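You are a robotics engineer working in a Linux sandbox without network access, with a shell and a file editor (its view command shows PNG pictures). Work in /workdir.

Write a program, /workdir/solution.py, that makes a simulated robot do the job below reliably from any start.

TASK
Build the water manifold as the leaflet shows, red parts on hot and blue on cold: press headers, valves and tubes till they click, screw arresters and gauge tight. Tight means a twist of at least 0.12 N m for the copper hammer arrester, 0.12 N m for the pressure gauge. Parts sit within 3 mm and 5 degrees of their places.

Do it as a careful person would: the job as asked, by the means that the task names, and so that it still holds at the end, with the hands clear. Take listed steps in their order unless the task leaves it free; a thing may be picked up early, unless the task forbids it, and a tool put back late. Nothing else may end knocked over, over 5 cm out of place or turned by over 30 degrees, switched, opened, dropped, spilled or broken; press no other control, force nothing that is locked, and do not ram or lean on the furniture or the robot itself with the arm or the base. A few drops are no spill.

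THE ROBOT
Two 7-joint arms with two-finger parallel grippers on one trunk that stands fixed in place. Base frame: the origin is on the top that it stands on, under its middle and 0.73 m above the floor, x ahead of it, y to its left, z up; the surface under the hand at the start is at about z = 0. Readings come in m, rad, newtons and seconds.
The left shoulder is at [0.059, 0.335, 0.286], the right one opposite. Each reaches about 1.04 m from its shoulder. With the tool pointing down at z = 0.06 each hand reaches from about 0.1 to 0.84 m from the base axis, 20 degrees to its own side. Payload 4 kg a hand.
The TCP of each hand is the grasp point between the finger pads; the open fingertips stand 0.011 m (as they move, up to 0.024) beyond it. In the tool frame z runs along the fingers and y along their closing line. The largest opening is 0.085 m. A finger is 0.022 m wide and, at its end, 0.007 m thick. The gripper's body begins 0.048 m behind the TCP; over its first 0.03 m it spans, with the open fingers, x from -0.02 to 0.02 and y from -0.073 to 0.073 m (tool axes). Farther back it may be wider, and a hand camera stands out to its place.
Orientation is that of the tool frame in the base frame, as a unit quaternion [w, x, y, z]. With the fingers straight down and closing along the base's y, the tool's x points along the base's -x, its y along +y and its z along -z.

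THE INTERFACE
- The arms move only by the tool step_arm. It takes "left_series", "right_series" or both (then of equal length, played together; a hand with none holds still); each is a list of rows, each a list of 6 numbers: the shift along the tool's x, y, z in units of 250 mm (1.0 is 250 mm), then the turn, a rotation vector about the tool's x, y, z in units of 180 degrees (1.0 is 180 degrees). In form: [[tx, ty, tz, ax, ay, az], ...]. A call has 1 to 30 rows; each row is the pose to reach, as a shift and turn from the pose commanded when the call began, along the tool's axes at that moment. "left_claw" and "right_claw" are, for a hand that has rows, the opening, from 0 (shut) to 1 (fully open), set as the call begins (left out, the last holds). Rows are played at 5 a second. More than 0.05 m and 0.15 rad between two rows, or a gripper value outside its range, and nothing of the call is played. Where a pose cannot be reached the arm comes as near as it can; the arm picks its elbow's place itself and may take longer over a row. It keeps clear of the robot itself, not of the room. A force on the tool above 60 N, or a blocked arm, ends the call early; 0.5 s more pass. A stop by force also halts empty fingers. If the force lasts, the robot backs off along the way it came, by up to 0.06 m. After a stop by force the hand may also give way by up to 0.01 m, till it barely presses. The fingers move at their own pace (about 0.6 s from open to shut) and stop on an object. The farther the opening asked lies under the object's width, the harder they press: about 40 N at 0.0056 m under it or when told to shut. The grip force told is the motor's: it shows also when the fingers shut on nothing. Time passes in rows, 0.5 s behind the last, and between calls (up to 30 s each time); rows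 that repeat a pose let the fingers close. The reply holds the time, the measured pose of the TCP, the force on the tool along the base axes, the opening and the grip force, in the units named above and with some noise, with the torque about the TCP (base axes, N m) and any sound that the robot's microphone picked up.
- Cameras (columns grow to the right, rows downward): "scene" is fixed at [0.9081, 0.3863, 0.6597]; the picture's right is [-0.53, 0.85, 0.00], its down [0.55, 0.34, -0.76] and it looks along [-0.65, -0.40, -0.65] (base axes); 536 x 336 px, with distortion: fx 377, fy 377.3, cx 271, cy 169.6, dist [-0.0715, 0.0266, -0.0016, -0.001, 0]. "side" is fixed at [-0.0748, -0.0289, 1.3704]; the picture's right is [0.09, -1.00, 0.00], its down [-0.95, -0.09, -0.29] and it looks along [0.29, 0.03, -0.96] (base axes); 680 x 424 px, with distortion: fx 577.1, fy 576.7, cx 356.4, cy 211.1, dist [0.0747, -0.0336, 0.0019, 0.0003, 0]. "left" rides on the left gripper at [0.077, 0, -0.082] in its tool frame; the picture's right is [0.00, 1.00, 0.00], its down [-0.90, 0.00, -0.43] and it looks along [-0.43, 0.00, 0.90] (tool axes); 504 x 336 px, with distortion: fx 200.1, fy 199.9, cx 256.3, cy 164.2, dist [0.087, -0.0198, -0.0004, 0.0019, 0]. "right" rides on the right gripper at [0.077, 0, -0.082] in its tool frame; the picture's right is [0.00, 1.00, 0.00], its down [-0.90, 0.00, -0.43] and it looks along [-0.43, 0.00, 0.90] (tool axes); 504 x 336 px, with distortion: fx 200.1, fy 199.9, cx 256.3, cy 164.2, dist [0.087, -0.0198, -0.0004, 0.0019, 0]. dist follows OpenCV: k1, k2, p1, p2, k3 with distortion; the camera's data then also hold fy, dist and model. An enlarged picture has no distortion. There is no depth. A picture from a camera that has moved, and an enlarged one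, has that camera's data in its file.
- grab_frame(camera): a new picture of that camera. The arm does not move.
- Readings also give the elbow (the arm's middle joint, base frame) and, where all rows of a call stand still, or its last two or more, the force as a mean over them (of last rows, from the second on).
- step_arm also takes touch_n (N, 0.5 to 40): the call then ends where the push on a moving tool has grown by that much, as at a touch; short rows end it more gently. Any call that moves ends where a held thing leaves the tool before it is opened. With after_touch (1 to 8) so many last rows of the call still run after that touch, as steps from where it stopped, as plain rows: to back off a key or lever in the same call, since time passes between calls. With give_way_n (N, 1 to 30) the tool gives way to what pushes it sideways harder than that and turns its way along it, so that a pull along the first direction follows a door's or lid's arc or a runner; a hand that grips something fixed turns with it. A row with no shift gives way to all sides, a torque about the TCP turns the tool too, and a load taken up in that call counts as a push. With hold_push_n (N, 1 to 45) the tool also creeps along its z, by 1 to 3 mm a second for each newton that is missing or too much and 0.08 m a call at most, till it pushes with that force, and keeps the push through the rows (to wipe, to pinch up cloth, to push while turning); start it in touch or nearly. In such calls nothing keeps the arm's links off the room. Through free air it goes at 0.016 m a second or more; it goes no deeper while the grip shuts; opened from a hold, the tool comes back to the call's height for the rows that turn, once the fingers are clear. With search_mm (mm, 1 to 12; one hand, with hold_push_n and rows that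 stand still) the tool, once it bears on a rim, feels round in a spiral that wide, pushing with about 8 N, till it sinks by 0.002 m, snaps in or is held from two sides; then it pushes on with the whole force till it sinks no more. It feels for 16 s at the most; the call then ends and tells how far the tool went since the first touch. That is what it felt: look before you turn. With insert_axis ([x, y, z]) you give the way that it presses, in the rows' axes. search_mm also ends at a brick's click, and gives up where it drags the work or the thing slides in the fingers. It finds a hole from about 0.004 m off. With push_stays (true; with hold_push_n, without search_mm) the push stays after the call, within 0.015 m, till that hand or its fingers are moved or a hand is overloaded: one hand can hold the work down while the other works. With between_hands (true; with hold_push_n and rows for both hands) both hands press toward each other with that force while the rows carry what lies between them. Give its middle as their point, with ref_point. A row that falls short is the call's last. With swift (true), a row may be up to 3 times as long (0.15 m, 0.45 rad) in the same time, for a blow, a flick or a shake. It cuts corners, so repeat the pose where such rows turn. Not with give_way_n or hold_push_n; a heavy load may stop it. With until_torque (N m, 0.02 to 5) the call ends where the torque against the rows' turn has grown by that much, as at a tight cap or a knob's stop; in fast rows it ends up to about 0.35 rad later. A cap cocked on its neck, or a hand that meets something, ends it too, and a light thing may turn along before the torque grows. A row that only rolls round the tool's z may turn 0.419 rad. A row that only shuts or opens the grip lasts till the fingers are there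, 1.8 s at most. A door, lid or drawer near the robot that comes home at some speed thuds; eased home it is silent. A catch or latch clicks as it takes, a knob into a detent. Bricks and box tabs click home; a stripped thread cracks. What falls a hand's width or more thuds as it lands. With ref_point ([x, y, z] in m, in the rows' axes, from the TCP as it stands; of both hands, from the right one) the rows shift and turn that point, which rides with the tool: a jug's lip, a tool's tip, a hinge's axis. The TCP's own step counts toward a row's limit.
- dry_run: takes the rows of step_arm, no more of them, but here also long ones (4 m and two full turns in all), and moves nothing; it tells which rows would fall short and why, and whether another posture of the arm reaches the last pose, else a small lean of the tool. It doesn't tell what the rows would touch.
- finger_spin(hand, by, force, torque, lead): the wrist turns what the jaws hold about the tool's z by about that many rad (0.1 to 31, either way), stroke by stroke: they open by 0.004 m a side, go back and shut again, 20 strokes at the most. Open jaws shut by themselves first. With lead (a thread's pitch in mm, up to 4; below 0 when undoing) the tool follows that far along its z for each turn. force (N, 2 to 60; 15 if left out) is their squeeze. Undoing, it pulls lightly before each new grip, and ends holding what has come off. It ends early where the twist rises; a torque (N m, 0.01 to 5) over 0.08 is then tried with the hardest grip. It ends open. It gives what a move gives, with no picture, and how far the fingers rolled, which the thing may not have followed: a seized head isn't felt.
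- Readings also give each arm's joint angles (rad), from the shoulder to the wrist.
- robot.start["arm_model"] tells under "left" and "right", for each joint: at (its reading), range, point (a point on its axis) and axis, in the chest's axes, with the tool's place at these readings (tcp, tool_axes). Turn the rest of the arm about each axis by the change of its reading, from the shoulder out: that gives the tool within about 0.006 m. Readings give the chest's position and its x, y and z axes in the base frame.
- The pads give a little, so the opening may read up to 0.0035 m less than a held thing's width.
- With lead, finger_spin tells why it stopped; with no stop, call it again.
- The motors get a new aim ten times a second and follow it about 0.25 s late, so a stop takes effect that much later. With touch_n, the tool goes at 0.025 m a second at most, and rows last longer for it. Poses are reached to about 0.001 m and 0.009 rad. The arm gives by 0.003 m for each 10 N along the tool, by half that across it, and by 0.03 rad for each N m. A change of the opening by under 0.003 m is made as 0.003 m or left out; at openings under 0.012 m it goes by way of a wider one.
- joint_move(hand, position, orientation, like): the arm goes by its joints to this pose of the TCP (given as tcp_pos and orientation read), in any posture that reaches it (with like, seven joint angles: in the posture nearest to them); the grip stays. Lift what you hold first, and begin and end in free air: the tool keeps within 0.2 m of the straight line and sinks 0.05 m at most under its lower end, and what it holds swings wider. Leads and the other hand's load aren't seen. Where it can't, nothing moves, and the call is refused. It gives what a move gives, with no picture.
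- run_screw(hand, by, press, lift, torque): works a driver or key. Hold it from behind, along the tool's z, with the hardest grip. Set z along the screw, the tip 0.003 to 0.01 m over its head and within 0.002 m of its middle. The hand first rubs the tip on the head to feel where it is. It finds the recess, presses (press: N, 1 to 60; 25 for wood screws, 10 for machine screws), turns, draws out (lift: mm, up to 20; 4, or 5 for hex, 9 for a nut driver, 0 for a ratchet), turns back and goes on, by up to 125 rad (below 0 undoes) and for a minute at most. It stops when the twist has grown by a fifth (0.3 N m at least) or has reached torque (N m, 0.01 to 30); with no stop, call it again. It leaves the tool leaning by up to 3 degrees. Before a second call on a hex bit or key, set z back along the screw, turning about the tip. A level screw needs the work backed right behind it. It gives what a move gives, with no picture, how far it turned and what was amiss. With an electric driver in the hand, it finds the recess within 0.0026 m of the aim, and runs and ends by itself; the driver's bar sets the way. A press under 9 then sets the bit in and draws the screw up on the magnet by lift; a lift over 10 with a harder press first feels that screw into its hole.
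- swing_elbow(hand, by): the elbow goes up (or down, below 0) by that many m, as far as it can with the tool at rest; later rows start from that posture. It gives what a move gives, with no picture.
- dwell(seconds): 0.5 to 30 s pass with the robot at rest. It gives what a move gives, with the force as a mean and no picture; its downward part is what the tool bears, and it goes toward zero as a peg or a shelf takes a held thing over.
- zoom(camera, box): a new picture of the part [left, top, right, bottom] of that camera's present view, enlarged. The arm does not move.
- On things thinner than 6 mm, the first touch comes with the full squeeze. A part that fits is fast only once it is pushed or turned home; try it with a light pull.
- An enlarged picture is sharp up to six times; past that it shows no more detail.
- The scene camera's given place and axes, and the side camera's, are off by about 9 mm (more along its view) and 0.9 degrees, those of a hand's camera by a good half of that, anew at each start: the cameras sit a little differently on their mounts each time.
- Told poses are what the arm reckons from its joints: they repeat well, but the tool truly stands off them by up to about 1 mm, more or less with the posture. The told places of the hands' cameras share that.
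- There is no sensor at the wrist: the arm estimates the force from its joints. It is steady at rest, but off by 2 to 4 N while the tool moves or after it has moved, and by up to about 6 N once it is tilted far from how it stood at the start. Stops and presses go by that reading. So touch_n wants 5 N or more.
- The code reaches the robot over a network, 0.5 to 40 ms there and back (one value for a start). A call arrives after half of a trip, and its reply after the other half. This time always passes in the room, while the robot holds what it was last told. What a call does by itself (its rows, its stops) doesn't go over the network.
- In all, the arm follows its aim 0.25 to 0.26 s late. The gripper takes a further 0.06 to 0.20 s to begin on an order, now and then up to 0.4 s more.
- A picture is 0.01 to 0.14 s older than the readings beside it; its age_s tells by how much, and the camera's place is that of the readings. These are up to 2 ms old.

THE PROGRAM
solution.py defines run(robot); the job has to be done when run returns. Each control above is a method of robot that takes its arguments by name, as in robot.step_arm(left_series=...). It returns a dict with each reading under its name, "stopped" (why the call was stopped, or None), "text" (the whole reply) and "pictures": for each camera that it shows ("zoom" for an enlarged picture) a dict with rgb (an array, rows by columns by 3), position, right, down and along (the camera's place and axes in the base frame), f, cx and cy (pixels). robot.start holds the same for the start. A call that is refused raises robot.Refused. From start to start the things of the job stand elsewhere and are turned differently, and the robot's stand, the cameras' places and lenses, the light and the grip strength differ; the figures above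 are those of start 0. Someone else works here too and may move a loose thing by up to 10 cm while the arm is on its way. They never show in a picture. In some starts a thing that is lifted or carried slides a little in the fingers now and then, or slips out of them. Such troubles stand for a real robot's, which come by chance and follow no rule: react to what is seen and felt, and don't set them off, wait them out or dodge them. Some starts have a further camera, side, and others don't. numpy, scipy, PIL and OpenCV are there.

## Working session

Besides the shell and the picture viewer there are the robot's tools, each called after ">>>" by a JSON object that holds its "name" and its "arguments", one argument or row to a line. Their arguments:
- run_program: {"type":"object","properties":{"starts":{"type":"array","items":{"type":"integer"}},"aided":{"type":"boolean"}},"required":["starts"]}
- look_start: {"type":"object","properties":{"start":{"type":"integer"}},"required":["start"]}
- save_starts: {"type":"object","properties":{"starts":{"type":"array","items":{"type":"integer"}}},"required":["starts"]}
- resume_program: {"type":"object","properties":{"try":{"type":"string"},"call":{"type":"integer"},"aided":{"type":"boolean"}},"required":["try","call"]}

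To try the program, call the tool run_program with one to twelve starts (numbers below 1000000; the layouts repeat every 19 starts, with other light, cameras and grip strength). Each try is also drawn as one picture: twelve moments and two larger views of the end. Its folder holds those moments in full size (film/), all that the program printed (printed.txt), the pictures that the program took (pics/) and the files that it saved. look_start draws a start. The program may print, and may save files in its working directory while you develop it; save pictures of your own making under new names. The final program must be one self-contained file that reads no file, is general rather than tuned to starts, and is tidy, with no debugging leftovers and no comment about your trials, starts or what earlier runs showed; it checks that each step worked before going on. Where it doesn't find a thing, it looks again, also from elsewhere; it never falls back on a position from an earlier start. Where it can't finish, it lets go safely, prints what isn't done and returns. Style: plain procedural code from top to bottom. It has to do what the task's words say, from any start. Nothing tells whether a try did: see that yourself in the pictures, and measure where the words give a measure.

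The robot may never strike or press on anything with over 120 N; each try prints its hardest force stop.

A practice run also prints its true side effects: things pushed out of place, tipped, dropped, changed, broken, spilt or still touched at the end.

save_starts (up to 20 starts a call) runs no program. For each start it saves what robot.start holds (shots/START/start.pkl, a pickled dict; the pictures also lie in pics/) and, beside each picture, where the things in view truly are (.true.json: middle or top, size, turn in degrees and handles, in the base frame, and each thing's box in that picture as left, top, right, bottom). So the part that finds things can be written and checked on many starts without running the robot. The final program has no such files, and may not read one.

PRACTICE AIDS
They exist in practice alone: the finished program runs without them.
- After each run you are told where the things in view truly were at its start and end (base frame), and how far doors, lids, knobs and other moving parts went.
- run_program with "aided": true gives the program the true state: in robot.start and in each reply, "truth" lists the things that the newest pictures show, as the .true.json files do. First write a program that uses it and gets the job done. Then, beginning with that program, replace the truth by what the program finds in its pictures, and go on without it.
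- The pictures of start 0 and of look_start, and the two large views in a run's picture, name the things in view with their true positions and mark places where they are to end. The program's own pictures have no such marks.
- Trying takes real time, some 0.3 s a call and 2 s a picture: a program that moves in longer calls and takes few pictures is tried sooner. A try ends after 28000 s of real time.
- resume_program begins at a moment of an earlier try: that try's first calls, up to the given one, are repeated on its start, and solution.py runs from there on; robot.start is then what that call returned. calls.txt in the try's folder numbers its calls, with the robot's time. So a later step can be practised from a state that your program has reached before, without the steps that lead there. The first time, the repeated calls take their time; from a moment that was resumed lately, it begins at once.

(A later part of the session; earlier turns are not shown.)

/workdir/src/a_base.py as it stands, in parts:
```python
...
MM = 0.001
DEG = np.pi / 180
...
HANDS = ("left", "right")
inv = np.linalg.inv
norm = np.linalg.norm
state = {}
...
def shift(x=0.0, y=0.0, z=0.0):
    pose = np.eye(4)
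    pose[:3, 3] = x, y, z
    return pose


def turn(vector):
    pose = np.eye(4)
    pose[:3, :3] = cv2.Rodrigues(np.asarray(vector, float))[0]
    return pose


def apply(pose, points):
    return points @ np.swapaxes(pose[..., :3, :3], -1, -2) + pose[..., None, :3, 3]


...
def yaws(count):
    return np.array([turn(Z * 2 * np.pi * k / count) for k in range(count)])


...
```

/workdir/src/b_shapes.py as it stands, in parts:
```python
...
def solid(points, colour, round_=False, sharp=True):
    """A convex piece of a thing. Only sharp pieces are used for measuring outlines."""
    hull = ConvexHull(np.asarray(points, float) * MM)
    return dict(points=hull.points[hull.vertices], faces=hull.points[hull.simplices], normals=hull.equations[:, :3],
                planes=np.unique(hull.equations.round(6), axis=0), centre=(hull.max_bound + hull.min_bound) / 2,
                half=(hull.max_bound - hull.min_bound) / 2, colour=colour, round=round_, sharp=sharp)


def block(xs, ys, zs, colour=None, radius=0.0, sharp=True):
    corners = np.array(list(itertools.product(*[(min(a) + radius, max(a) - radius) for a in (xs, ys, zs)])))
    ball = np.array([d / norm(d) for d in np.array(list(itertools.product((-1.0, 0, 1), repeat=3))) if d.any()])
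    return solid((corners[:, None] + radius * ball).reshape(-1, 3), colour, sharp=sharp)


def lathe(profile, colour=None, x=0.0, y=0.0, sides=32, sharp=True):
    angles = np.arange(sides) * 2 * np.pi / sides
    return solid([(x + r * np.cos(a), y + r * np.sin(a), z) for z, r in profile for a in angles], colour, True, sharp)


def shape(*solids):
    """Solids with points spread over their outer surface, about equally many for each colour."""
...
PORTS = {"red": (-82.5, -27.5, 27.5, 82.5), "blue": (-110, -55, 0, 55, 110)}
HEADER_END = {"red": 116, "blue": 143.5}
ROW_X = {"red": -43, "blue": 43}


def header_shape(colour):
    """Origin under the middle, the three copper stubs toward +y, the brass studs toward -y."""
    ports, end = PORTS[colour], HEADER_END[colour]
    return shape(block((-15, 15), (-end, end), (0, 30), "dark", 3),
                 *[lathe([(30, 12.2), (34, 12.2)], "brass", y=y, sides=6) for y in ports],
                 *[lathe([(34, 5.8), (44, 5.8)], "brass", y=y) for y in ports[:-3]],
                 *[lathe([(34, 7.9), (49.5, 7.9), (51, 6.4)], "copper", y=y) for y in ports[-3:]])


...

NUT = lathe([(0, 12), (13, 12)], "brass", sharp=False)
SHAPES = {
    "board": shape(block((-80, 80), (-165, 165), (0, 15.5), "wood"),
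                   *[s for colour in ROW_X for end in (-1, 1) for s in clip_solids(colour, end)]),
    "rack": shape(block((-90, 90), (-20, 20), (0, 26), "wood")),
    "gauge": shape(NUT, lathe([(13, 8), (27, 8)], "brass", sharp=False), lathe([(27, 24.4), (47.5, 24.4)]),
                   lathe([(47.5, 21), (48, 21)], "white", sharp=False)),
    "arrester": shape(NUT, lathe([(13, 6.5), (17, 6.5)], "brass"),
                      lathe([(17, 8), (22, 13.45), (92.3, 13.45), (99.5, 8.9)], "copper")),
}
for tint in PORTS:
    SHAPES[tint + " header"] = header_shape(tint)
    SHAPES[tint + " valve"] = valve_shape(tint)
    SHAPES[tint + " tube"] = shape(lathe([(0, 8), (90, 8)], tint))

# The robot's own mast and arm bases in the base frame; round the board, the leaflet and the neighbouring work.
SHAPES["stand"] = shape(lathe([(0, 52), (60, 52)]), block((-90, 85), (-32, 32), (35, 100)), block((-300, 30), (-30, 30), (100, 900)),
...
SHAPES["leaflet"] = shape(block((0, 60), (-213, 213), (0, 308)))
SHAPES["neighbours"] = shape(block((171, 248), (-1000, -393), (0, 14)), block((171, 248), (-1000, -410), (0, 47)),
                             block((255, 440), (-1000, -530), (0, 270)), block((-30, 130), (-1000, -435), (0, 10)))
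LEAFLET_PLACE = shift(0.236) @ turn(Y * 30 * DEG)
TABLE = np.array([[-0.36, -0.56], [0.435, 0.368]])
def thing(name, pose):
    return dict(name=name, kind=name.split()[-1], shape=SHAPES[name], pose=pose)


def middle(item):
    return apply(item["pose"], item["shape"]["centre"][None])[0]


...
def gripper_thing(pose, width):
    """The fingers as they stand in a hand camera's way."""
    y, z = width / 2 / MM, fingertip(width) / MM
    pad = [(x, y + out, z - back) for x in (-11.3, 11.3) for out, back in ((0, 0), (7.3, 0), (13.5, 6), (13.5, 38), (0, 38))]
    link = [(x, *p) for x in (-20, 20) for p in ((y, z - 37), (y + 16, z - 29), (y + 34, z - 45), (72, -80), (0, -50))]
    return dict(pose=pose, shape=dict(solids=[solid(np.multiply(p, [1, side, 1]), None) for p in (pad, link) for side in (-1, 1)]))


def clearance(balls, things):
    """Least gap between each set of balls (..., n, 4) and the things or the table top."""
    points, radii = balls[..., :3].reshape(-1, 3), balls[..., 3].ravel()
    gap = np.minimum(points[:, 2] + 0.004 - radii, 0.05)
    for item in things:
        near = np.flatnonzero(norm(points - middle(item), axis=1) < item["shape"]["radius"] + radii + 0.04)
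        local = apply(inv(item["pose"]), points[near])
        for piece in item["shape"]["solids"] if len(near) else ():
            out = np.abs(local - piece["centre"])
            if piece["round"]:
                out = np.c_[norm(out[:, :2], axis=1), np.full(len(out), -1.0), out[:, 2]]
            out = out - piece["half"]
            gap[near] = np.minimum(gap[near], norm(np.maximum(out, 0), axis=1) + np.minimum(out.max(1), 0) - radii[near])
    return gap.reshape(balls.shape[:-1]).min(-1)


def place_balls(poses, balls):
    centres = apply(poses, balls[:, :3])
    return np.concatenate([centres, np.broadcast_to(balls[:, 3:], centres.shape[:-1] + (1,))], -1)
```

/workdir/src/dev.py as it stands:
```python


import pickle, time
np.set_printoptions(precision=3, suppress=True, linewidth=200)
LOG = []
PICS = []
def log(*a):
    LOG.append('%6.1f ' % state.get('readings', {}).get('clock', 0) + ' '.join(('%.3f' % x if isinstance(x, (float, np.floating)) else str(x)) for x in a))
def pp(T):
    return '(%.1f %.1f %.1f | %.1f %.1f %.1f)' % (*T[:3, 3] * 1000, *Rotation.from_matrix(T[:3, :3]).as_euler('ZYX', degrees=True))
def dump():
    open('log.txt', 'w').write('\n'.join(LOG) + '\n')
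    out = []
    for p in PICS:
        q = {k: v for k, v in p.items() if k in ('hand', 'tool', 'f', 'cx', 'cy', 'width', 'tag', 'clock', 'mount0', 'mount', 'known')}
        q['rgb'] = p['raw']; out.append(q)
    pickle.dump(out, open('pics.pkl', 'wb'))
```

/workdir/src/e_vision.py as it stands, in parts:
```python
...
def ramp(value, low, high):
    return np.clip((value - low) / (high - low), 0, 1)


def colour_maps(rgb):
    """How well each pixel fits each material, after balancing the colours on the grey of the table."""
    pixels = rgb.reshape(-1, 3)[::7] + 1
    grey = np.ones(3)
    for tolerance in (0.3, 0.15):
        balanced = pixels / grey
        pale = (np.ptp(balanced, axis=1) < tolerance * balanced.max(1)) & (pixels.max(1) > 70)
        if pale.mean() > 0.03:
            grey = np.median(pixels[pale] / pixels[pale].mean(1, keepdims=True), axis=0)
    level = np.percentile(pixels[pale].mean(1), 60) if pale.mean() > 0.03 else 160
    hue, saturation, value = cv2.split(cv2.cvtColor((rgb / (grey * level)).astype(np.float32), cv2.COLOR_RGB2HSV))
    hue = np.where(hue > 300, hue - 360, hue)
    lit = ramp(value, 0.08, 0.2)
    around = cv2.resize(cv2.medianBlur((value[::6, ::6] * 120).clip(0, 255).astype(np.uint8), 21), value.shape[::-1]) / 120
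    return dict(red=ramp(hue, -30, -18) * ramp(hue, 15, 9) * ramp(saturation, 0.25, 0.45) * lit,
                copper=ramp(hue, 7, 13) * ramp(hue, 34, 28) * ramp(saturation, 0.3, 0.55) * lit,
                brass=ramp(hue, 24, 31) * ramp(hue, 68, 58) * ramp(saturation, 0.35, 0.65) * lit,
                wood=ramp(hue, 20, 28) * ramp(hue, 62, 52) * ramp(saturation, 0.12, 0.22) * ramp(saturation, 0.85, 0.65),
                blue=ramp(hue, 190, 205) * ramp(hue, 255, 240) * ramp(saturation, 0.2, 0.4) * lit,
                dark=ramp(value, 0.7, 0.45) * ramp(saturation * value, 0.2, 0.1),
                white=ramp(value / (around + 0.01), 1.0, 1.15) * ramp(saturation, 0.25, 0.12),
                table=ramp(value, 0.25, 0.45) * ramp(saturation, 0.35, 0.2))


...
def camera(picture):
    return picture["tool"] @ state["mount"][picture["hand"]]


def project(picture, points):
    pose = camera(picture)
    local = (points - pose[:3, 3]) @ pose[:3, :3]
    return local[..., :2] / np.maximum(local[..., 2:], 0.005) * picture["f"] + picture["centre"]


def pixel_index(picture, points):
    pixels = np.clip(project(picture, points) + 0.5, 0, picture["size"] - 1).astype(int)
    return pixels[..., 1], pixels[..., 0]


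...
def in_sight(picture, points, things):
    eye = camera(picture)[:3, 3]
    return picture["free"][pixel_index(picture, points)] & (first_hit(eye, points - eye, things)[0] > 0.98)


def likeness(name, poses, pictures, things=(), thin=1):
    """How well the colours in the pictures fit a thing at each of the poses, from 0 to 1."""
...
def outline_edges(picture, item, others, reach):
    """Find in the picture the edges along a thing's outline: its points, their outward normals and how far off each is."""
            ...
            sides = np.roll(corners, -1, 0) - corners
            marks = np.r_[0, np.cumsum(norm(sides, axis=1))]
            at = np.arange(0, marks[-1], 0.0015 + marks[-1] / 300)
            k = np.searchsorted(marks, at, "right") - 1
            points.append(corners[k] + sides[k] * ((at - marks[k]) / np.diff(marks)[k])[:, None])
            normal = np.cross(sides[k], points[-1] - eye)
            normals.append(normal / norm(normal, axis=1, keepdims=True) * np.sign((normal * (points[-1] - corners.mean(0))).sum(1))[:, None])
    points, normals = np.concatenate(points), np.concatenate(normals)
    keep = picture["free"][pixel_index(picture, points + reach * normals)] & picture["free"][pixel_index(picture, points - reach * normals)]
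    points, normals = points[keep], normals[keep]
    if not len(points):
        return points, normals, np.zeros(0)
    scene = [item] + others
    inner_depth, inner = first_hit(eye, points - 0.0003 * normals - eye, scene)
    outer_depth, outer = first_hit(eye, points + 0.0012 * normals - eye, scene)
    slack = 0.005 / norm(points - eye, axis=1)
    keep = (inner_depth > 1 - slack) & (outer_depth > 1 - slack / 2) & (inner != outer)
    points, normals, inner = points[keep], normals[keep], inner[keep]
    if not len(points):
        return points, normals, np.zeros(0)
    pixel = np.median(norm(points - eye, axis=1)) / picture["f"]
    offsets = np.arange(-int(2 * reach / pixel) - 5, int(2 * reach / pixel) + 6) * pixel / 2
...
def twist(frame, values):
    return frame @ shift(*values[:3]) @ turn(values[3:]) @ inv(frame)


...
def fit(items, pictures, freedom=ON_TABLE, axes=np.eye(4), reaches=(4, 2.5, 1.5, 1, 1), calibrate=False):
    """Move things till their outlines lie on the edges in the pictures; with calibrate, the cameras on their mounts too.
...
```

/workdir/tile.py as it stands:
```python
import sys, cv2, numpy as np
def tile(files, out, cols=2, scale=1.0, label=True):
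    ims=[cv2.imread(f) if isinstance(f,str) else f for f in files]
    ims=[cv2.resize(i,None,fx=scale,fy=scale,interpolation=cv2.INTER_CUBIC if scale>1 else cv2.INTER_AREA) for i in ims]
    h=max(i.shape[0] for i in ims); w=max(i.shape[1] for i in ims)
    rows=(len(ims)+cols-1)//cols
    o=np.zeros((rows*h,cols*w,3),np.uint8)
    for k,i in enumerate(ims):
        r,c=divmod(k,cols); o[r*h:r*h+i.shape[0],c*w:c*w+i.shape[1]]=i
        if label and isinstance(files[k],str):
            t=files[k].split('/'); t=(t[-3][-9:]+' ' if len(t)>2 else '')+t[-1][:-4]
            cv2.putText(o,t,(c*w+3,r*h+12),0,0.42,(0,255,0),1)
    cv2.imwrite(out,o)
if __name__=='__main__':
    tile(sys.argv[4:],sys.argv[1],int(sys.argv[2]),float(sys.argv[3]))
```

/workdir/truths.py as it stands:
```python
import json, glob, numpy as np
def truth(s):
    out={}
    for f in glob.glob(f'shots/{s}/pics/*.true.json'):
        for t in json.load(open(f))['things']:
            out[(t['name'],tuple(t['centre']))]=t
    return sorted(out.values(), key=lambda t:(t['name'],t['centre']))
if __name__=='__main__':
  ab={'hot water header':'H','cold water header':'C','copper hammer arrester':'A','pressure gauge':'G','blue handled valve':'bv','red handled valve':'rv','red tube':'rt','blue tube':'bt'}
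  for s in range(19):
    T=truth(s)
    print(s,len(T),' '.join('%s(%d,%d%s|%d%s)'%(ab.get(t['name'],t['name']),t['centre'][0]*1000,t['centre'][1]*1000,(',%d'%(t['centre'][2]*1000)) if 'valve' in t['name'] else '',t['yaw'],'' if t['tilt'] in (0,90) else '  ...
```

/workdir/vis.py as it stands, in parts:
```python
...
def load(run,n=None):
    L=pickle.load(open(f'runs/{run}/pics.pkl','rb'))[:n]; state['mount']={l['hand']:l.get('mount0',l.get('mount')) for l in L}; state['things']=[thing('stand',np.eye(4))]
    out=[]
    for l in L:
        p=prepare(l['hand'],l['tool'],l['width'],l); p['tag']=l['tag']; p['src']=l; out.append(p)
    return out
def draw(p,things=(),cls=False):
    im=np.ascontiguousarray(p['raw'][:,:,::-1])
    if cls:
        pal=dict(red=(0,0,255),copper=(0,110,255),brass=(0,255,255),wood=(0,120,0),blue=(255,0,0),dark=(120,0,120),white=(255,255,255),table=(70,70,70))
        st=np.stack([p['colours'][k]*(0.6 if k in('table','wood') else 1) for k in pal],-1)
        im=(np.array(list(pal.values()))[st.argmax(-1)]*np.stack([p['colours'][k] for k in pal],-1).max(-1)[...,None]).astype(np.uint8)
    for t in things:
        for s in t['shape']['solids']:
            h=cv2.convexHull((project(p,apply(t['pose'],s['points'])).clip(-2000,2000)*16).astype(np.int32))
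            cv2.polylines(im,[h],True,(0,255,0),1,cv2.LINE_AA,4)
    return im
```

View /workdir/tmp/a.png

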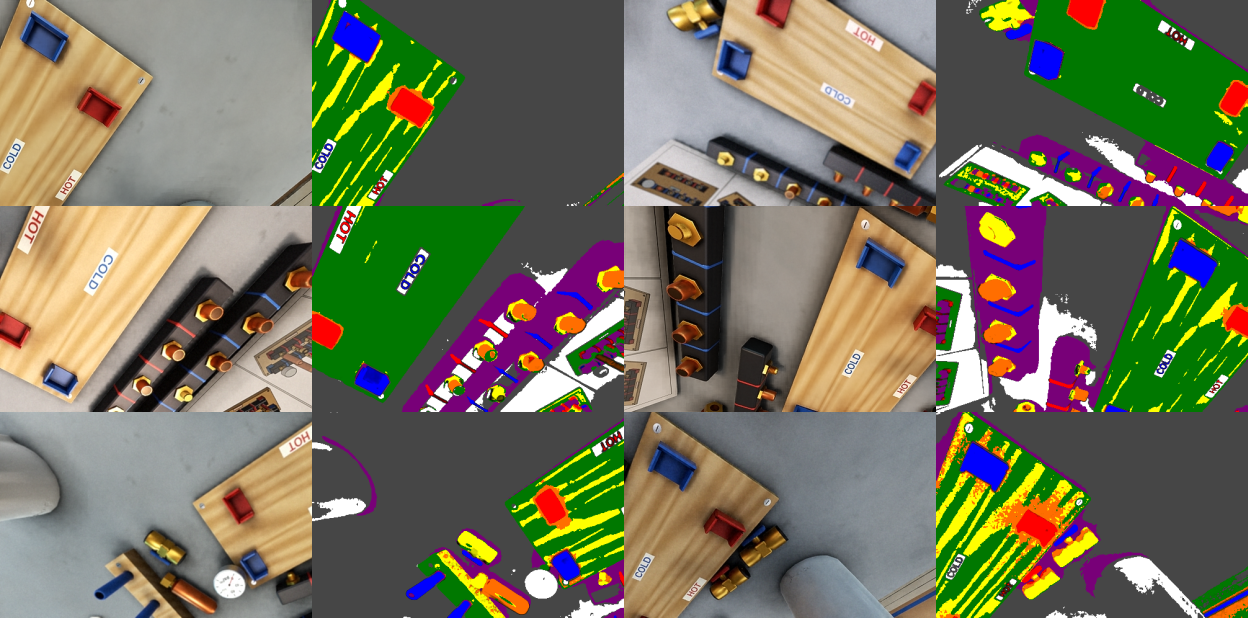

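```bash
cd /workdir; python - <<'E'
s=open('src/b_shapes.py').read()
s=s.replace('''"dark", 3),
''','''"dark", 3),
                 *[block((-15.3, 15.3), (y + 26, y + 29), (0, 30.3), colour, 1.4, sharp=False) for y in ports[:-1]],
''')
s=s.replace('''    SHAPES[tint + " tube"] = shape(lathe([(0, 8), (90, 8)], tint))
''','''    SHAPES[tint + " tube"] = shape(lathe([(0, 8), (90, 8)], tint))
    SHAPES[tint + " rack"] = shape(*SHAPES["rack"]["solids"], *[lathe([(26, 8), (96, 8)], tint, x=x) for x in RACK_SLOTS])
''')
s=s.replace('''ROW_X = {"red": -43, "blue": 43}
''','''ROW_X = {"red": -43, "blue": 43}
RACK_SLOTS = (-60, 0, 60)
''')
open('src/b_shapes.py','w').write(s)
E
cat > src/f_find.py <<'E'


# ---------------------------------------------------------------- finding things

def resting(name, *turns):
    """A thing turned from upright and set down with its middle over the origin."""
    pose = np.linalg.multi_dot([turn(t) for t in turns] + [np.eye(4), np.eye(4)])
    centre = apply(pose, SHAPES[name]["centre"][None] * [0, 0, 1])[0]
    return shift(-centre[0], -centre[1], -apply(pose, SHAPES[name]["corners"])[:, 2].min()) @ pose


def rests(name):
    """The ways in which a thing may rest, upright first."""
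    lie = Y * 90 * DEG
    others = {"header": [[lie], [-lie]], "valve": [[X * -17 * DEG, lie, Z * 90 * DEG]], "arrester": [[lie]], "tube": [[lie]]}
    return [resting(name, *turns) for turns in [[]] + others.get(name.split()[-1], [])]


# A point by which each thing is first spotted, and its colour (None: the thing's own red or blue).
MARKS = {"board": ((-43, 107, 25), "red"), "rack": ((0, 0, 80), None), "header": ((0, 0, 42), "copper"), "gauge": ((0, 0, 48), "white"),
         "valve": ((0, 0, 30), "brass"), "arrester": ((0, 0, 55), "copper"), "tube": ((0, 0, 45), None)}


def overlap(name, poses, things):
    points = SHAPES[name]["points"][::3]
    return clearance(place_balls(poses, np.c_[points, np.zeros(len(points))]), things) < -0.004


def search(name, pictures, spots, things):
    """The likeliest poses of a thing whose mark is over one of the spots, clear of the known things, the best first."""
    mark, colour = MARKS[name.split()[-1]]
    mark = np.add(mark, Y * PORTS[name.split()[0]][-2] if "header" in name else 0) * MM
    poses, scores = [np.zeros((0, 4, 4))], [[]]
    for k, rest in enumerate(rests(name)):
        point = apply(rest, mark[None])[0]
        cells = spots + point * Z
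        strength = np.array([p["colours"][colour or name.split()[0]][pixel_index(p, cells)] for p in pictures])
        cells, strength = cells[strength.max(0) > 0.5], strength[:, strength.max(0) > 0.5]
        clear = clearance(np.c_[cells, np.zeros(len(cells))][:, None], things) > 0.003
        cells, strength = cells[clear], strength[:, clear]
        seen = np.array([in_sight(p, cells, things) for p in pictures])
        cells = cells[(strength * seen).sum(0) > 0.4 * np.maximum(seen.sum(0), 1)]
        count = 1 if k == 0 and name.split()[-1] in ROUND else int(12 + 600 * SHAPES[name]["radius"])
        trials = np.tile(yaws(count) @ shift(*-point) @ rest, (len(cells), 1, 1))
        trials[:, :3, 3] += np.repeat(cells, count, axis=0)
        poses.append(trials)
        scores += [likeness(name, trials[i:i + 8000], pictures, things, 4) for i in range(0, len(trials), 8000)]
    poses, scores = np.concatenate(poses), np.concatenate(scores)
    poses = poses[np.argsort(-scores)[:3000]]
    poses = poses[~overlap(name, poses, things)] if len(poses) else poses
    found = []
    while len(poses) and len(found) < 12:
        ends = apply(poses, SHAPES[name]["centre"] + 0.6 * SHAPES[name]["radius"] * np.eye(3))
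        found.append(polish(name, poses[0], pictures, things))
        apart = norm(ends - ends[0], axis=2).max(1) if name.split()[-1] not in ROUND else norm(ends[:, 2] - ends[0, 2], axis=1)
        poses = poses[apart > 0.02]
    return sorted(found, key=lambda pair: -pair[0])


def polish(name, pose, pictures, things):
    for size in (0.003, 0.002, 0.001):
        frame = shift(*apply(pose, SHAPES[name]["centre"][None])[0])
        trials = np.array([twist(frame, [x * size, y * size, 0, 0, 0, a * size / SHAPES[name]["radius"]]) @ pose
                           for x, y, a in itertools.product((0, -1, 1), repeat=3)])
        scores = likeness(name, trials, pictures, things)
        pose = trials[scores.argmax()]
    return scores.max(), pose


def grid(low, high, spacing=0.005):
    return np.array([(x, y, 0.0) for x in np.arange(low[0], high[0], spacing) for y in np.arange(low[1], high[1], spacing)])


ROUND = ("gauge", "arrester", "tube")
E
cat > t1.py <<'E'
exec(open('/workdir/vis.py').read())
for s in map(int,sys.argv[1:]):
    t0=time.time(); P=load(f'011_start{s}'); T=truth(s%19); m0=dict(state['mount'])
    F=search('board',P[:1],grid((0.05,-0.6),(0.65,0.9)),state['things'])
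    print('START',s,'board',[(round(a,2),pp(b)) for a,b in F[:2]],round(time.time()-t0,1))
    B=thing('board',F[0][1]); state['things'].append(B)
    print(fit([B],P,reaches=(12,8,5,3,2,1.5),calibrate=True),pp(B['pose']),[pp(inv(m0[h])@state['mount'][h]) for h in HANDS],round(time.time()-t0,1))
    state['things']+=[thing('leaflet',B['pose']@LEAFLET_PLACE),thing('neighbours',B['pose'])]
    spots=apply(B['pose'],grid(*TABLE)); found=[B]
    for name,n in (('red rack',1),('blue rack',1),('blue header',1),('red header',1),('arrester',2),('red valve',3),('blue valve',3),('gauge',1)):
        t1=time.time(); F=search(name,P[1:],spots,state['things']); out=[]
        for a,b in F:
            if overlap(name,b[None],state['things'])[0]: continue
            it=thing(name,b); q=fit([it],P[1:])[0]; m=middle(it)
            d=min([norm(m[:2]-t['centre'][:2]) for t in T if name.split()[-1].replace('rack','tube') in t['name']] or [0])
            out.append('%.2f/%.2f d%.1f'%(a,q,d*1000))
            if len(out)>n: break
            state['things'].append(it); found.append(it)
        print('  ',name,out,round(time.time()-t1,1))
    t1=time.time(); q=fit(found,P[1:],reaches=(2,1.5,1),calibrate=True)
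    print(np.round(q,2),pp(B['pose']),[pp(inv(m0[h])@state['mount'][h]) for h in HANDS],round(time.time()-t1,1))
    pickle.dump((state['mount'],[(t['name'],t['pose']) for t in found]),open(f'tmp/w{s}.pkl','wb'))
    tile([draw(p,found) for p in P[3::2]],f'tmp/s{s}.png',4,0.62)
E
(python t1.py 2 12 24 > tmp/o1 2>&1 &) ; python t1.py 4 15 37 > tmp/o2 2>&1; sleep 20; cat tmp/o1 tmp/o2
```

```text
START 2 board [(np.float64(0.82), '(279.0 22.0 0.0 | 0.6 0.0 0.0)'), (np.float64(0.7), '(279.5 29.4 0.0 | 2.0 0.0 0.0)')] 1.2
[np.float64(0.9651282051282051)] (285.6 26.8 0.0 | 0.1 -0.0 0.0) ['(4.0 9.2 -1.8 | 0.6 -0.1 0.3)', '(-4.2 1.9 12.8 | 0.1 0.7 -0.8)'] 1.4
   red rack ['0.82/0.83 d0.1', '0.57/0.45 d0.7'] 2.8
   blue rack ['0.83/0.83 d1.7', '0.65/0.71 d61.2'] 2.7
   blue header ['0.74/0.72 d2.1', '0.51/0.54 d111.3'] 31.9
   red header ['0.75/0.87 d0.6', '0.55/0.69 d55.3'] 22.5
   arrester ['0.83/0.87 d1.5', '0.48/0.70 d0.6', '0.39/0.60 d417.3'] 3.2
   red valve ['0.77/0.77 d0.5', '0.74/0.86 d0.8', '0.69/0.85 d1.1', '0.38/0.54 d6.6'] 8.3
   blue valve ['0.77/0.86 d1.0', '0.74/0.88 d2.0', '0.67/0.69 d2.7', '0.61/0.65 d0.7'] 8.9
   gauge ['0.60/0.80 d5.2', '0.55/0.34 d192.0'] 3.1
[0.96 0.82 0.78 0.76 0.91 0.88 0.86 0.77 0.88 0.83 0.89 0.92 0.9  0.82] (285.5 26.5 -0.0 | 0.0 -0.0 0.0) ['(4.4 8.1 -1.9 | 0.7 -0.2 0.2)', '(-1.9 2.7 12.6 | -0.0 0.3 -0.7)'] 5.1
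START 12 board [(np.float64(0.82), '(287.4 231.9 0.0 | -1.1 0.0 0.0)'), (np.float64(0.69), '(283.0 242.0 0.0 | -1.6 0.0 0.0)')] 1.7
[np.float64(0.9763440860215054)] (284.8 226.4 0.0 | -0.2 -0.0 0.0) ['(-0.5 -1.4 5.6 | -0.2 0.2 -0.5)', '(-0.5 -3.7 -3.4 | 0.3 0.2 -0.1)'] 2.2
   red rack ['0.82/0.80 d1.2', '0.55/0.32 d14.2'] 3.1
   blue rack ['0.77/0.74 d1.8', '0.60/0.58 d59.1'] 2.8
   blue header ['0.70/0.75 d1.7', '0.55/0.60 d56.7'] 25.6
   red header ['0.60/0.82 d1.6'] 18.0
   arrester ['0.91/0.95 d0.4', '0.67/0.88 d1.8', '0.35/0.34 d349.4'] 2.6
   red valve ['0.79/0.91 d1.4', '0.73/0.93 d1.4', '0.64/0.90 d1.0', '0.63/0.77 d1.6'] 6.4
   blue valve ['0.79/0.87 d1.0', '0.78/0.87 d0.9', '0.65/0.84 d1.5'] 6.7
   gauge ['0.46/0.54 d6.6', '0.36/0.50 d310.6'] 2.0
[0.98 0.82 0.74 0.78 0.85 0.93 0.88 0.93 0.93 0.9  0.91 0.9  0.84 0.6 ] (284.9 226.5 -0.0 | -0.2 -0.0 0.0) ['(-0.4 -1.2 5.5 | -0.3 0.2 -0.4)', '(0.3 -5.2 -3.7 | 0.2 0.1 -0.3)'] 4.6
START 24 board [(np.float64(0.85), '(278.4 19.9 0.0 | -1.1 0.0 0.0)'), (np.float64(0.81), '(296.0 25.9 0.0 | 7.6 0.0 0.0)')] 0.9
[np.float64(0.9187768752986144)] (284.5 26.6 0.0 | -0.2 -0.0 0.0) ['(1.6 4.8 -2.5 | -0.1 -0.0 -0.2)', '(-4.0 2.8 4.7 | 0.1 -0.0 -0.4)'] 1.1
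   red rack ['0.83/0.83 d0.5', '0.59/0.51 d0.9'] 2.6
   blue rack ['0.79/0.68 d1.5', '0.59/0.55 d58.5'] 3.3
   blue header ['0.82/0.85 d0.8'] 42.2
   red header ['0.81/0.77 d0.6'] 32.4
   arrester ['0.85/0.92 d2.2', '0.79/0.92 d0.1', '0.74/0.91 d0.1'] 4.9
   red valve ['0.81/0.89 d0.7', '0.75/0.88 d0.3', '0.74/0.89 d0.8', '0.46/0.44 d10.0'] 12.8
   blue valve ['0.85/0.90 d0.3', '0.81/0.84 d1.5', '0.78/0.92 d1.6', '0.60/0.61 d1.1'] 12.5
   gauge ['0.62/0.37 d198.9', '0.55/0.64 d184.4'] 3.4
[0.94 0.83 0.7  0.86 0.77 0.93 0.92 0.89 0.88 0.89 0.92 0.85 0.92 0.4 ] (284.6 26.7 0.0 | -0.2 -0.0 0.0) ['(1.8 4.8 -2.7 | -0.1 -0.1 -0.2)', '(-4.4 3.1 4.6 | 0.2 0.0 -0.4)'] 4.1
START 4 board [(np.float64(0.78), '(282.0 25.0 0.0 | -1.2 0.0 0.0)'), (np.float64(0.7), '(292.5 21.4 0.0 | 2.3 0.0 0.0)')] 1.2
[np.float64(0.9641791044776119)] (285.0 26.6 0.0 | -0.2 -0.0 0.0) ['(3.2 5.1 -1.8 | -0.3 0.1 0.2)', '(2.1 0.8 -6.8 | -0.0 0.1 -0.2)'] 1.4
   red rack ['0.81/0.83 d0.2', '0.78/0.79 d1.3'] 2.8
   blue rack ['0.80/0.79 d1.0', '0.76/0.78 d0.9'] 2.7
   blue header ['0.78/0.88 d0.9', '0.56/0.67 d72.5'] 24.8
   red header ['0.68/0.80 d0.1', '0.29/0.12 d511.2'] 17.0
   arrester ['0.81/0.88 d0.4', '0.66/0.73 d1.3', '0.41/0.36 d377.4'] 2.9
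   red valve ['0.78/0.90 d0.6', '0.69/0.80 d0.3', '0.68/0.83 d0.5', '0.45/0.61 d11.7'] 7.3
   blue valve ['0.80/0.88 d0.1', '0.80/0.79 d0.8', '0.71/0.88 d0.7', '0.58/0.52 d4.3'] 6.6
   gauge ['0.50/0.56 d6.7', '0.48/0.50 d327.0'] 3.2
[0.98 0.8  0.78 0.91 0.82 0.93 0.77 0.91 0.8  0.81 0.89 0.82 0.9  0.53] (284.9 26.7 -0.0 | -0.1 -0.0 0.0) ['(3.1 3.9 -2.7 | -0.3 0.1 0.0)', '(1.8 0.9 -6.4 | -0.1 0.2 -0.2)'] 3.4
START 15 board [(np.float64(0.48), '(239.4 435.3 0.0 | 157.3 0.0 0.0)'), (np.float64(0.47), '(219.5 439.3 0.0 | 160.3 0.0 0.0)')] 0.7
[np.float64(0.38127712337259767)] (238.0 433.8 0.0 | 157.6 -0.0 0.0) ['(1.2 -4.8 5.0 | 0.5 -0.2 -0.4)', '(6.7 -0.0 0.5 | 1.0 -0.1 0.1)'] 0.8
   red rack ['0.80/0.67 d7.0'] 2.3
   blue rack ['0.73/0.70 d1.8', '0.70/0.30 d159.1'] 2.4
   blue header ['0.56/0.47 d4.4', '0.47/0.47 d60.5'] 34.0
   red header ['0.60/0.56 d3.0', '0.38/0.00 d546.5'] 29.0
   arrester ['0.79/0.60 d4.9', '0.69/0.70 d1.9', '0.61/0.27 d365.1'] 3.0
   red valve ['0.64/0.65 d2.5', '0.62/0.51 d3.3', '0.47/0.48 d12.9', '0.41/0.48 d1.6'] 7.7
   blue valve ['0.77/0.92 d4.5', '0.69/0.69 d3.6', '0.56/0.55 d3.2', '0.49/0.60 d9.1'] 9.8
   gauge ['0.34/0.12 d751.0', '0.32/0.43 d526.0'] 3.1
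[0.41 0.67 0.68 0.51 0.6  0.64 0.65 0.66 0.61 0.47 0.91 0.7  0.71 0.13] (238.3 434.0 0.0 | 157.8 -0.0 -0.0) ['(0.0 -3.1 4.6 | 0.4 -0.0 -0.2)', '(6.4 -2.6 3.2 | 0.4 0.1 -0.2)'] 3.3
START 37 board [(np.float64(0.56), '(259.5 419.6 0.0 | -135.1 0.0 0.0)'), (np.float64(0.56), '(268.3 442.8 0.0 | 139.3 0.0 0.0)')] 0.7
[np.float64(0.3594306049822064)] (263.6 417.5 -0.0 | -135.9 0.0 0.0) ['(6.5 -2.0 -4.0 | -0.3 -0.7 -0.9)', '(-2.5 -5.5 -8.0 | -0.6 1.0 -0.7)'] 1.1
   red rack ['0.87/0.71 d4.3', '0.86/0.62 d5.7'] 2.6
   blue rack ['0.54/0.51 d64.7', '0.51/0.07 d309.1'] 2.8
   blue header ['0.67/0.64 d4.6', '0.59/0.60 d59.8'] 112.9
   red header ['0.50/0.07 d595.5'] 35.7
   arrester ['0.88/0.29 d302.4', '0.87/0.48 d330.0', '0.83/0.71 d2.1'] 3.6
   red valve ['0.76/0.64 d2.7', '0.49/0.44 d19.6', '0.45/0.45 d123.2', '0.43/0.44 d140.3'] 7.7
   blue valve ['0.76/0.78 d11.3', '0.64/0.53 d4.4', '0.55/0.40 d73.7', '0.54/0.58 d13.0'] 7.1
   gauge ['0.40/0.45 d159.0', '0.32/0.46 d425.4'] 1.5
[0.39 0.71 0.51 0.64 0.   0.39 0.53 0.68 0.43 0.46 0.86 0.53 0.37 0.5 ] (263.8 417.7 -0.0 | -136.0 0.0 0.0) ['(5.8 -1.6 -2.7 | -0.2 -0.6 -0.8)', '(-0.8 -5.2 -6.1 | -0.6 0.6 -0.7)'] 1.5
```

```bash
cd /workdir; cat > t2.py <<'E'
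exec(open('/workdir/vis.py').read())
ims=[]
for s in (2,4,12,24,15,37):
    P=load(f'011_start{s}'); T=truth(s%19); m,W=pickle.load(open(f'tmp/w{s}.pkl','rb'))
    if s not in(15,37): state['mount']=m
    c=np.array([t['centre'] for t in T if 'gauge' in t['name']][0]); n=0; row=[]
    for p in P[1:]:
        u=project(p,c+[0,0,0.02]); r=int(0.05*p['f']/norm(camera(p)[:3,3]-c))
        if (u>15).all() and (u<p['size']-15).all() and n<4:
            a=cv2.getRectSubPix(draw(p),(2*r,2*r),tuple(map(float,u))); b=cv2.getRectSubPix((p['colours']['white']*255).astype(np.uint8),(2*r,2*r),tuple(map(float,u)))
            row+=[cv2.resize(a,(150,150)),cv2.cvtColor(cv2.resize(b,(150,150)),8)]; n+=1
    ims+=row+[np.zeros((150,150,3),np.uint8)]*(8-len(row))
tile(ims,'tmp/a.png',8,1)
E
python t2.py
```

```text
(no output)
```

View /workdir/tmp/a.png

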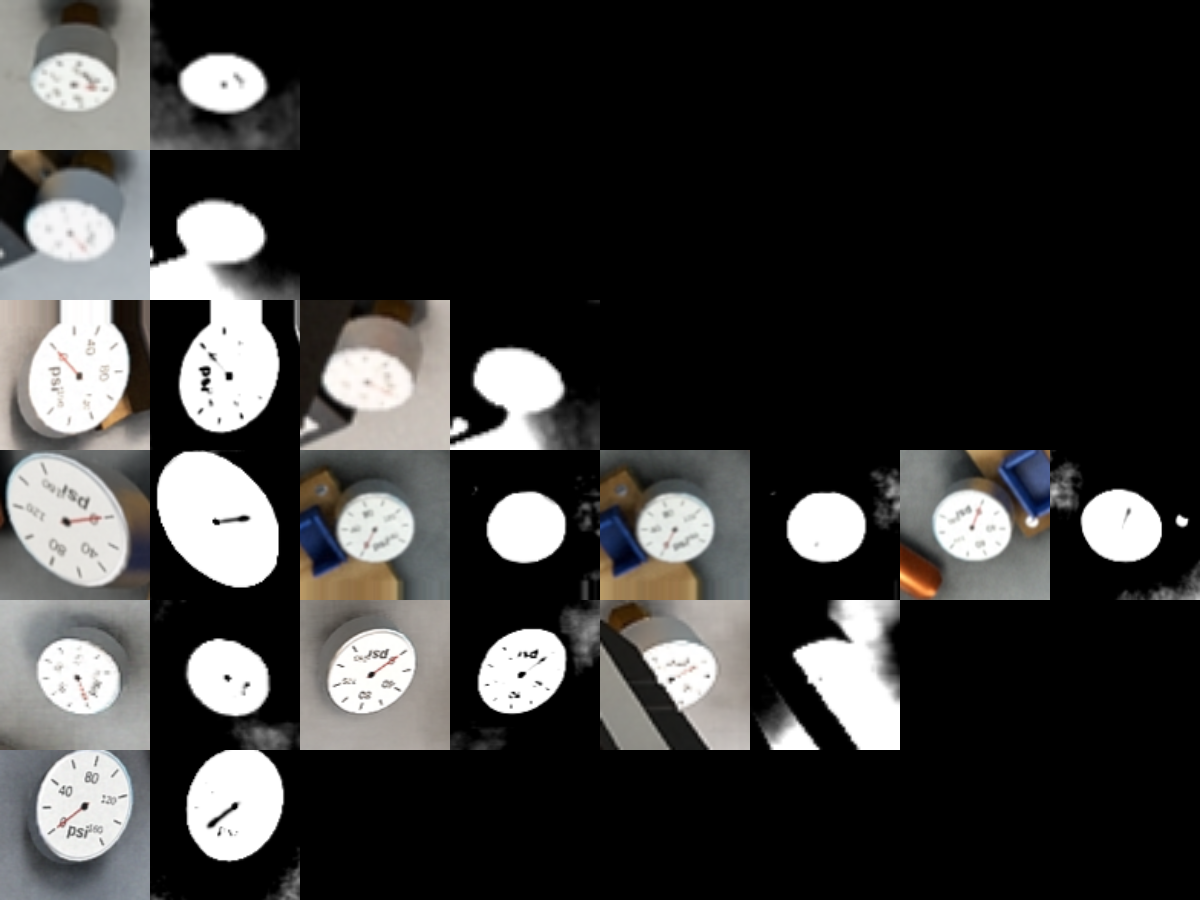

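```bash
cd /workdir; python - <<'E'
s=open('src/b_shapes.py').read()
s=s.replace('''    "gauge": shape(NUT, lathe([(13, 8), (27, 8)], "brass", sharp=False), lathe([(27, 24.4), (47.5, 24.4)]),
                   lathe([(47.5, 21), (48, 21)], "white", sharp=False)),
    "arrester": shape(NUT, lathe''','''    "gauge": shape(lathe([(0, 12), (13, 12)], sharp=False), lathe([(13, 8), (27, 8)], sharp=False),
                   lathe([(27, 24.4), (47.7, 24.4)], sharp=False), lathe([(47.7, 24.4), (48, 24.4)], "white")),
    "arrester": shape(lathe([(0, 12), (13, 12)], "brass", sharp=False), lathe''')
s=s.replace('NUT = lathe([(0, 12), (13, 12)], "brass", sharp=False)\n','')
s=s.replace('''for tint in PORTS:
    SHAPES[tint + " header"]''','''# The gauge's dial is told from other bright patches by the dimmer ring round it.
for key, ring in (("points", yaws(40)[:, :3, :3] @ [0.03, 0, 0.048]), ("normals", np.tile(Z, (40, 1))), ("colours", ["dim"] * 40)):
    SHAPES["gauge"][key] = np.concatenate([SHAPES["gauge"][key], ring])
for tint in PORTS:
    SHAPES[tint + " header"]''')
s=s.replace('''    """The fingers as they stand in a hand camera's way."""''','''    """The fingers as a hand camera sees them."""''')
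s=s.replace('''for x in (-11.3, 11.3) for out, back in ((0, 0), (7.3, 0), (13.5, 6), (13.5, 38), (0, 38))]''','''for x in (-11, 11) for out, back in ((0, 0), (7, 0), (13, 6), (13, 38), (0, 38))]''')
s=s.replace('''[solid(np.multiply(p, [1, side, 1]), None) for p in (pad, link) for side in (-1, 1)]''','''[solid(np.multiply(p, [1, side, 1]), None, sharp=p is pad)
                                              for p in (pad, link) for side in (-1, 1)]''')
open('src/b_shapes.py','w').write(s)
s=open('src/e_vision.py').read()
s=s.replace('''    return dict(red=''','''    white = ramp(value / np.maximum(around, 0.9), 1.03, 1.15) * ramp(saturation, 0.25, 0.12)
    return dict(red=''')
s=s.replace('''                white=ramp(value / (around + 0.01), 1.0, 1.15) * ramp(saturation, 0.25, 0.12),
                table=ramp(value, 0.25, 0.45) * ramp(saturation, 0.35, 0.2))''','''                white=white, dim=1 - white)''')
s=s.replace('''    keep = picture["free"][pixel_index(picture, points + reach * normals)] & picture["free"][pixel_index(picture, points - reach * normals)]
''','''    keep = (np.abs(project(picture, points) - picture["size"] / 2) < picture["size"] / 2 - 5).all(1)
''')
s=s.replace("    scene = [item] + others\n","    scene = [item, picture[\"fingers\"]] + others\n")
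open('src/e_vision.py','w').write(s)
s=open('vis.py').read(); s=s.replace(",table=(70,70,70)",""); open('vis.py','w').write(s)
E
cat > t3.py <<'E'
exec(open('/workdir/vis.py').read())
ims=[]
for s in (2,4,12,24):
    P=load(f'011_start{s}'); state['mount'],W=pickle.load(open(f'tmp/w{s}.pkl','rb'))
    for p in P:
        if p['tag']=='fingers':
            F=p['fingers']; c=apply(F['pose'],np.zeros((1,3)))[0]; F['shape'].update(centre=np.zeros(3),radius=0.01); state['things']=[]
            q=fit([F],[p],freedom=np.array([3*MM]*3+[0.05*DEG]*3),axes=p['tool'],reaches=(3,2,1,0.6,0.6))
            print(s,p['hand'],pp(inv(p['tool'])@F['pose']),np.round(q,2))
            im=draw(p); pts,n,o=outline_edges(p,F,[],0.001)
            for a,b in zip(project(p,pts),project(p,pts+n*np.nan_to_num(o)[:,None])): cv2.circle(im,tuple(np.round(a).astype(int)),1,(0,255,0),-1); cv2.circle(im,tuple(np.round(b).astype(int)),1,(0,0,255),-1)
            ims.append((im/255.)**0.6*255)
tile([i.astype(np.uint8) for i in ims[:4]],'tmp/a.png',2,1.3)
E
python t3.py
```

```text
2 left (-2.9 0.5 -0.0 | 0.0 0.0 -0.0) [0.72]
2 right (-3.4 -0.5 0.2 | 0.0 0.0 0.0) [0.74]
4 left (-4.1 -0.2 -0.1 | 0.0 0.0 -0.0) [0.69]
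4 right (-3.2 0.1 -0.3 | -0.0 0.0 0.0) [0.62]
12 left (0.1 -0.3 -0.3 | 0.0 -0.0 -0.0) [0.68]
12 right (-3.9 -0.9 -0.2 | 0.0 0.0 -0.0) [0.64]
24 left (-3.4 -0.2 -0.1 | 0.0 0.0 -0.0) [0.67]
24 right (-3.3 -1.2 0.1 | 0.0 0.0 -0.0) [0.61]
```

View /workdir/tmp/a.png

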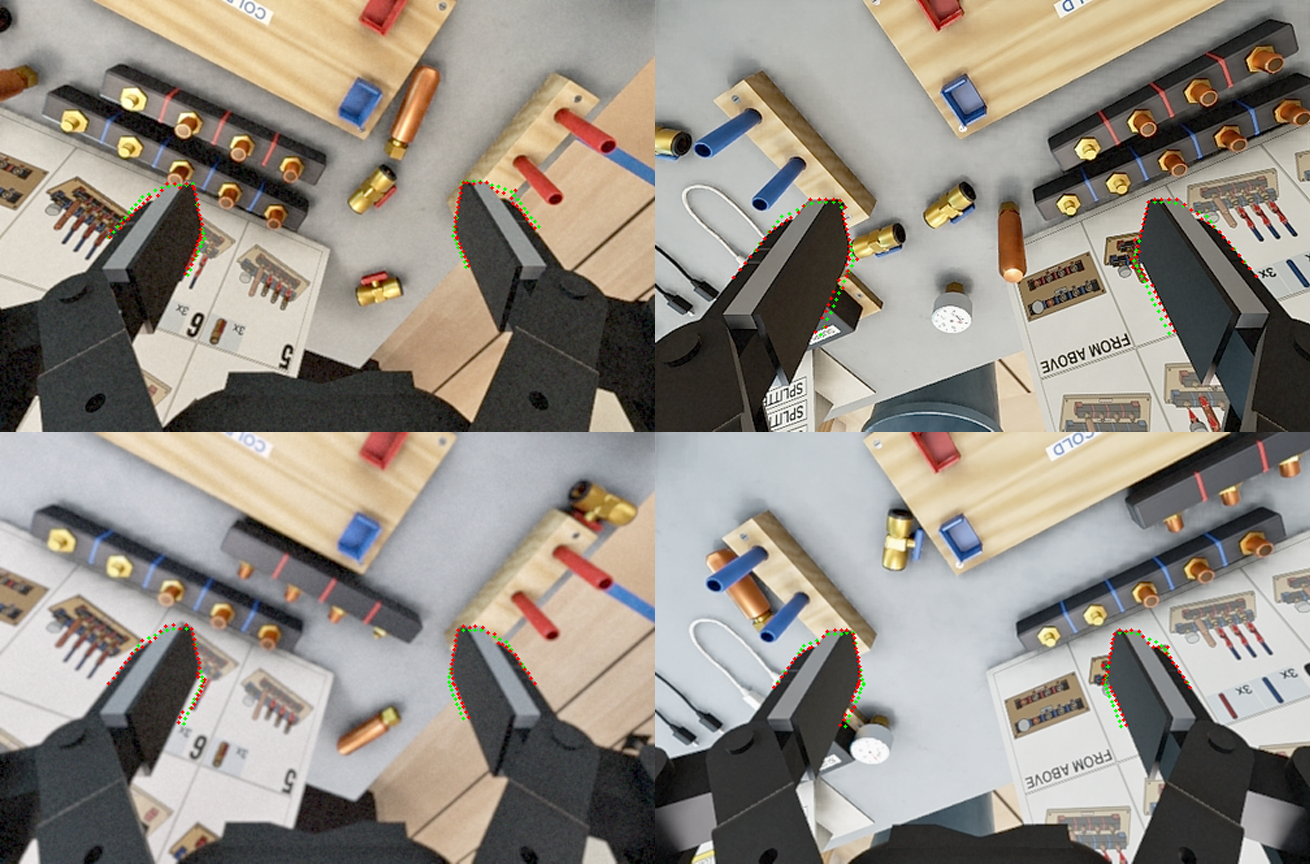

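```bash
cd /workdir; python - <<'E'
s=open('src/b_shapes.py').read()
a=s.index('    pad = [(x, y + out'); b=s.index('def clearance')
s=s[:a]+'''    pad = list(itertools.product((-11, 11), (y, y + 7), (z - 37.5, z)))
    back = [(x, *p) for x in (-7.5, 7.5) for p in ((y + 1, z - 1), (y + 7, z - 1), (y + 13.5, z - 7), (y + 13.5, z - 38), (y + 1, z - 38))]
    link = [(x, *p) for x in (-20, 20) for p in ((y, z - 42), (y + 16, z - 33), (y + 34, z - 45), (72, -80), (0, -50))]
    return dict(pose=pose, shape=dict(solids=[solid(np.multiply(p, [1, side, 1]), "pad" if p is pad else None, sharp=p is pad)
                                              for p in (pad, back, link) for side in (-1, 1)]))


'''+s[b:]
open('src/b_shapes.py','w').write(s)
E
sed -i 's/tile(\[i.astype(np.uint8) for i in ims\[:4\]\],.*/tile([cv2.resize(i.astype(np.uint8)[110:290,50:450],None,fx=1.6,fy=1.6) for i in ims[1:5]],"tmp\/a.png",2,1)/' t3.py; python t3.py
```

```text
2 left (-1.1 0.4 -0.0 | 0.0 0.0 -0.0) [0.91]
2 right (-0.3 -0.5 0.1 | -0.0 0.0 0.0) [0.9]
4 left (-0.7 -0.2 -0.3 | 0.0 0.0 -0.0) [0.89]
4 right (-0.1 0.1 -0.3 | -0.0 -0.0 0.0) [0.88]
12 left (-0.5 -0.3 -0.3 | 0.0 0.0 -0.0) [0.92]
12 right (-0.8 -0.8 -0.5 | 0.0 0.0 -0.0) [0.85]
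24 left (-0.2 -0.2 -0.1 | 0.0 -0.0 -0.0) [0.89]
24 right (-0.2 -1.4 0.2 | 0.0 -0.0 -0.0) [0.89]
```

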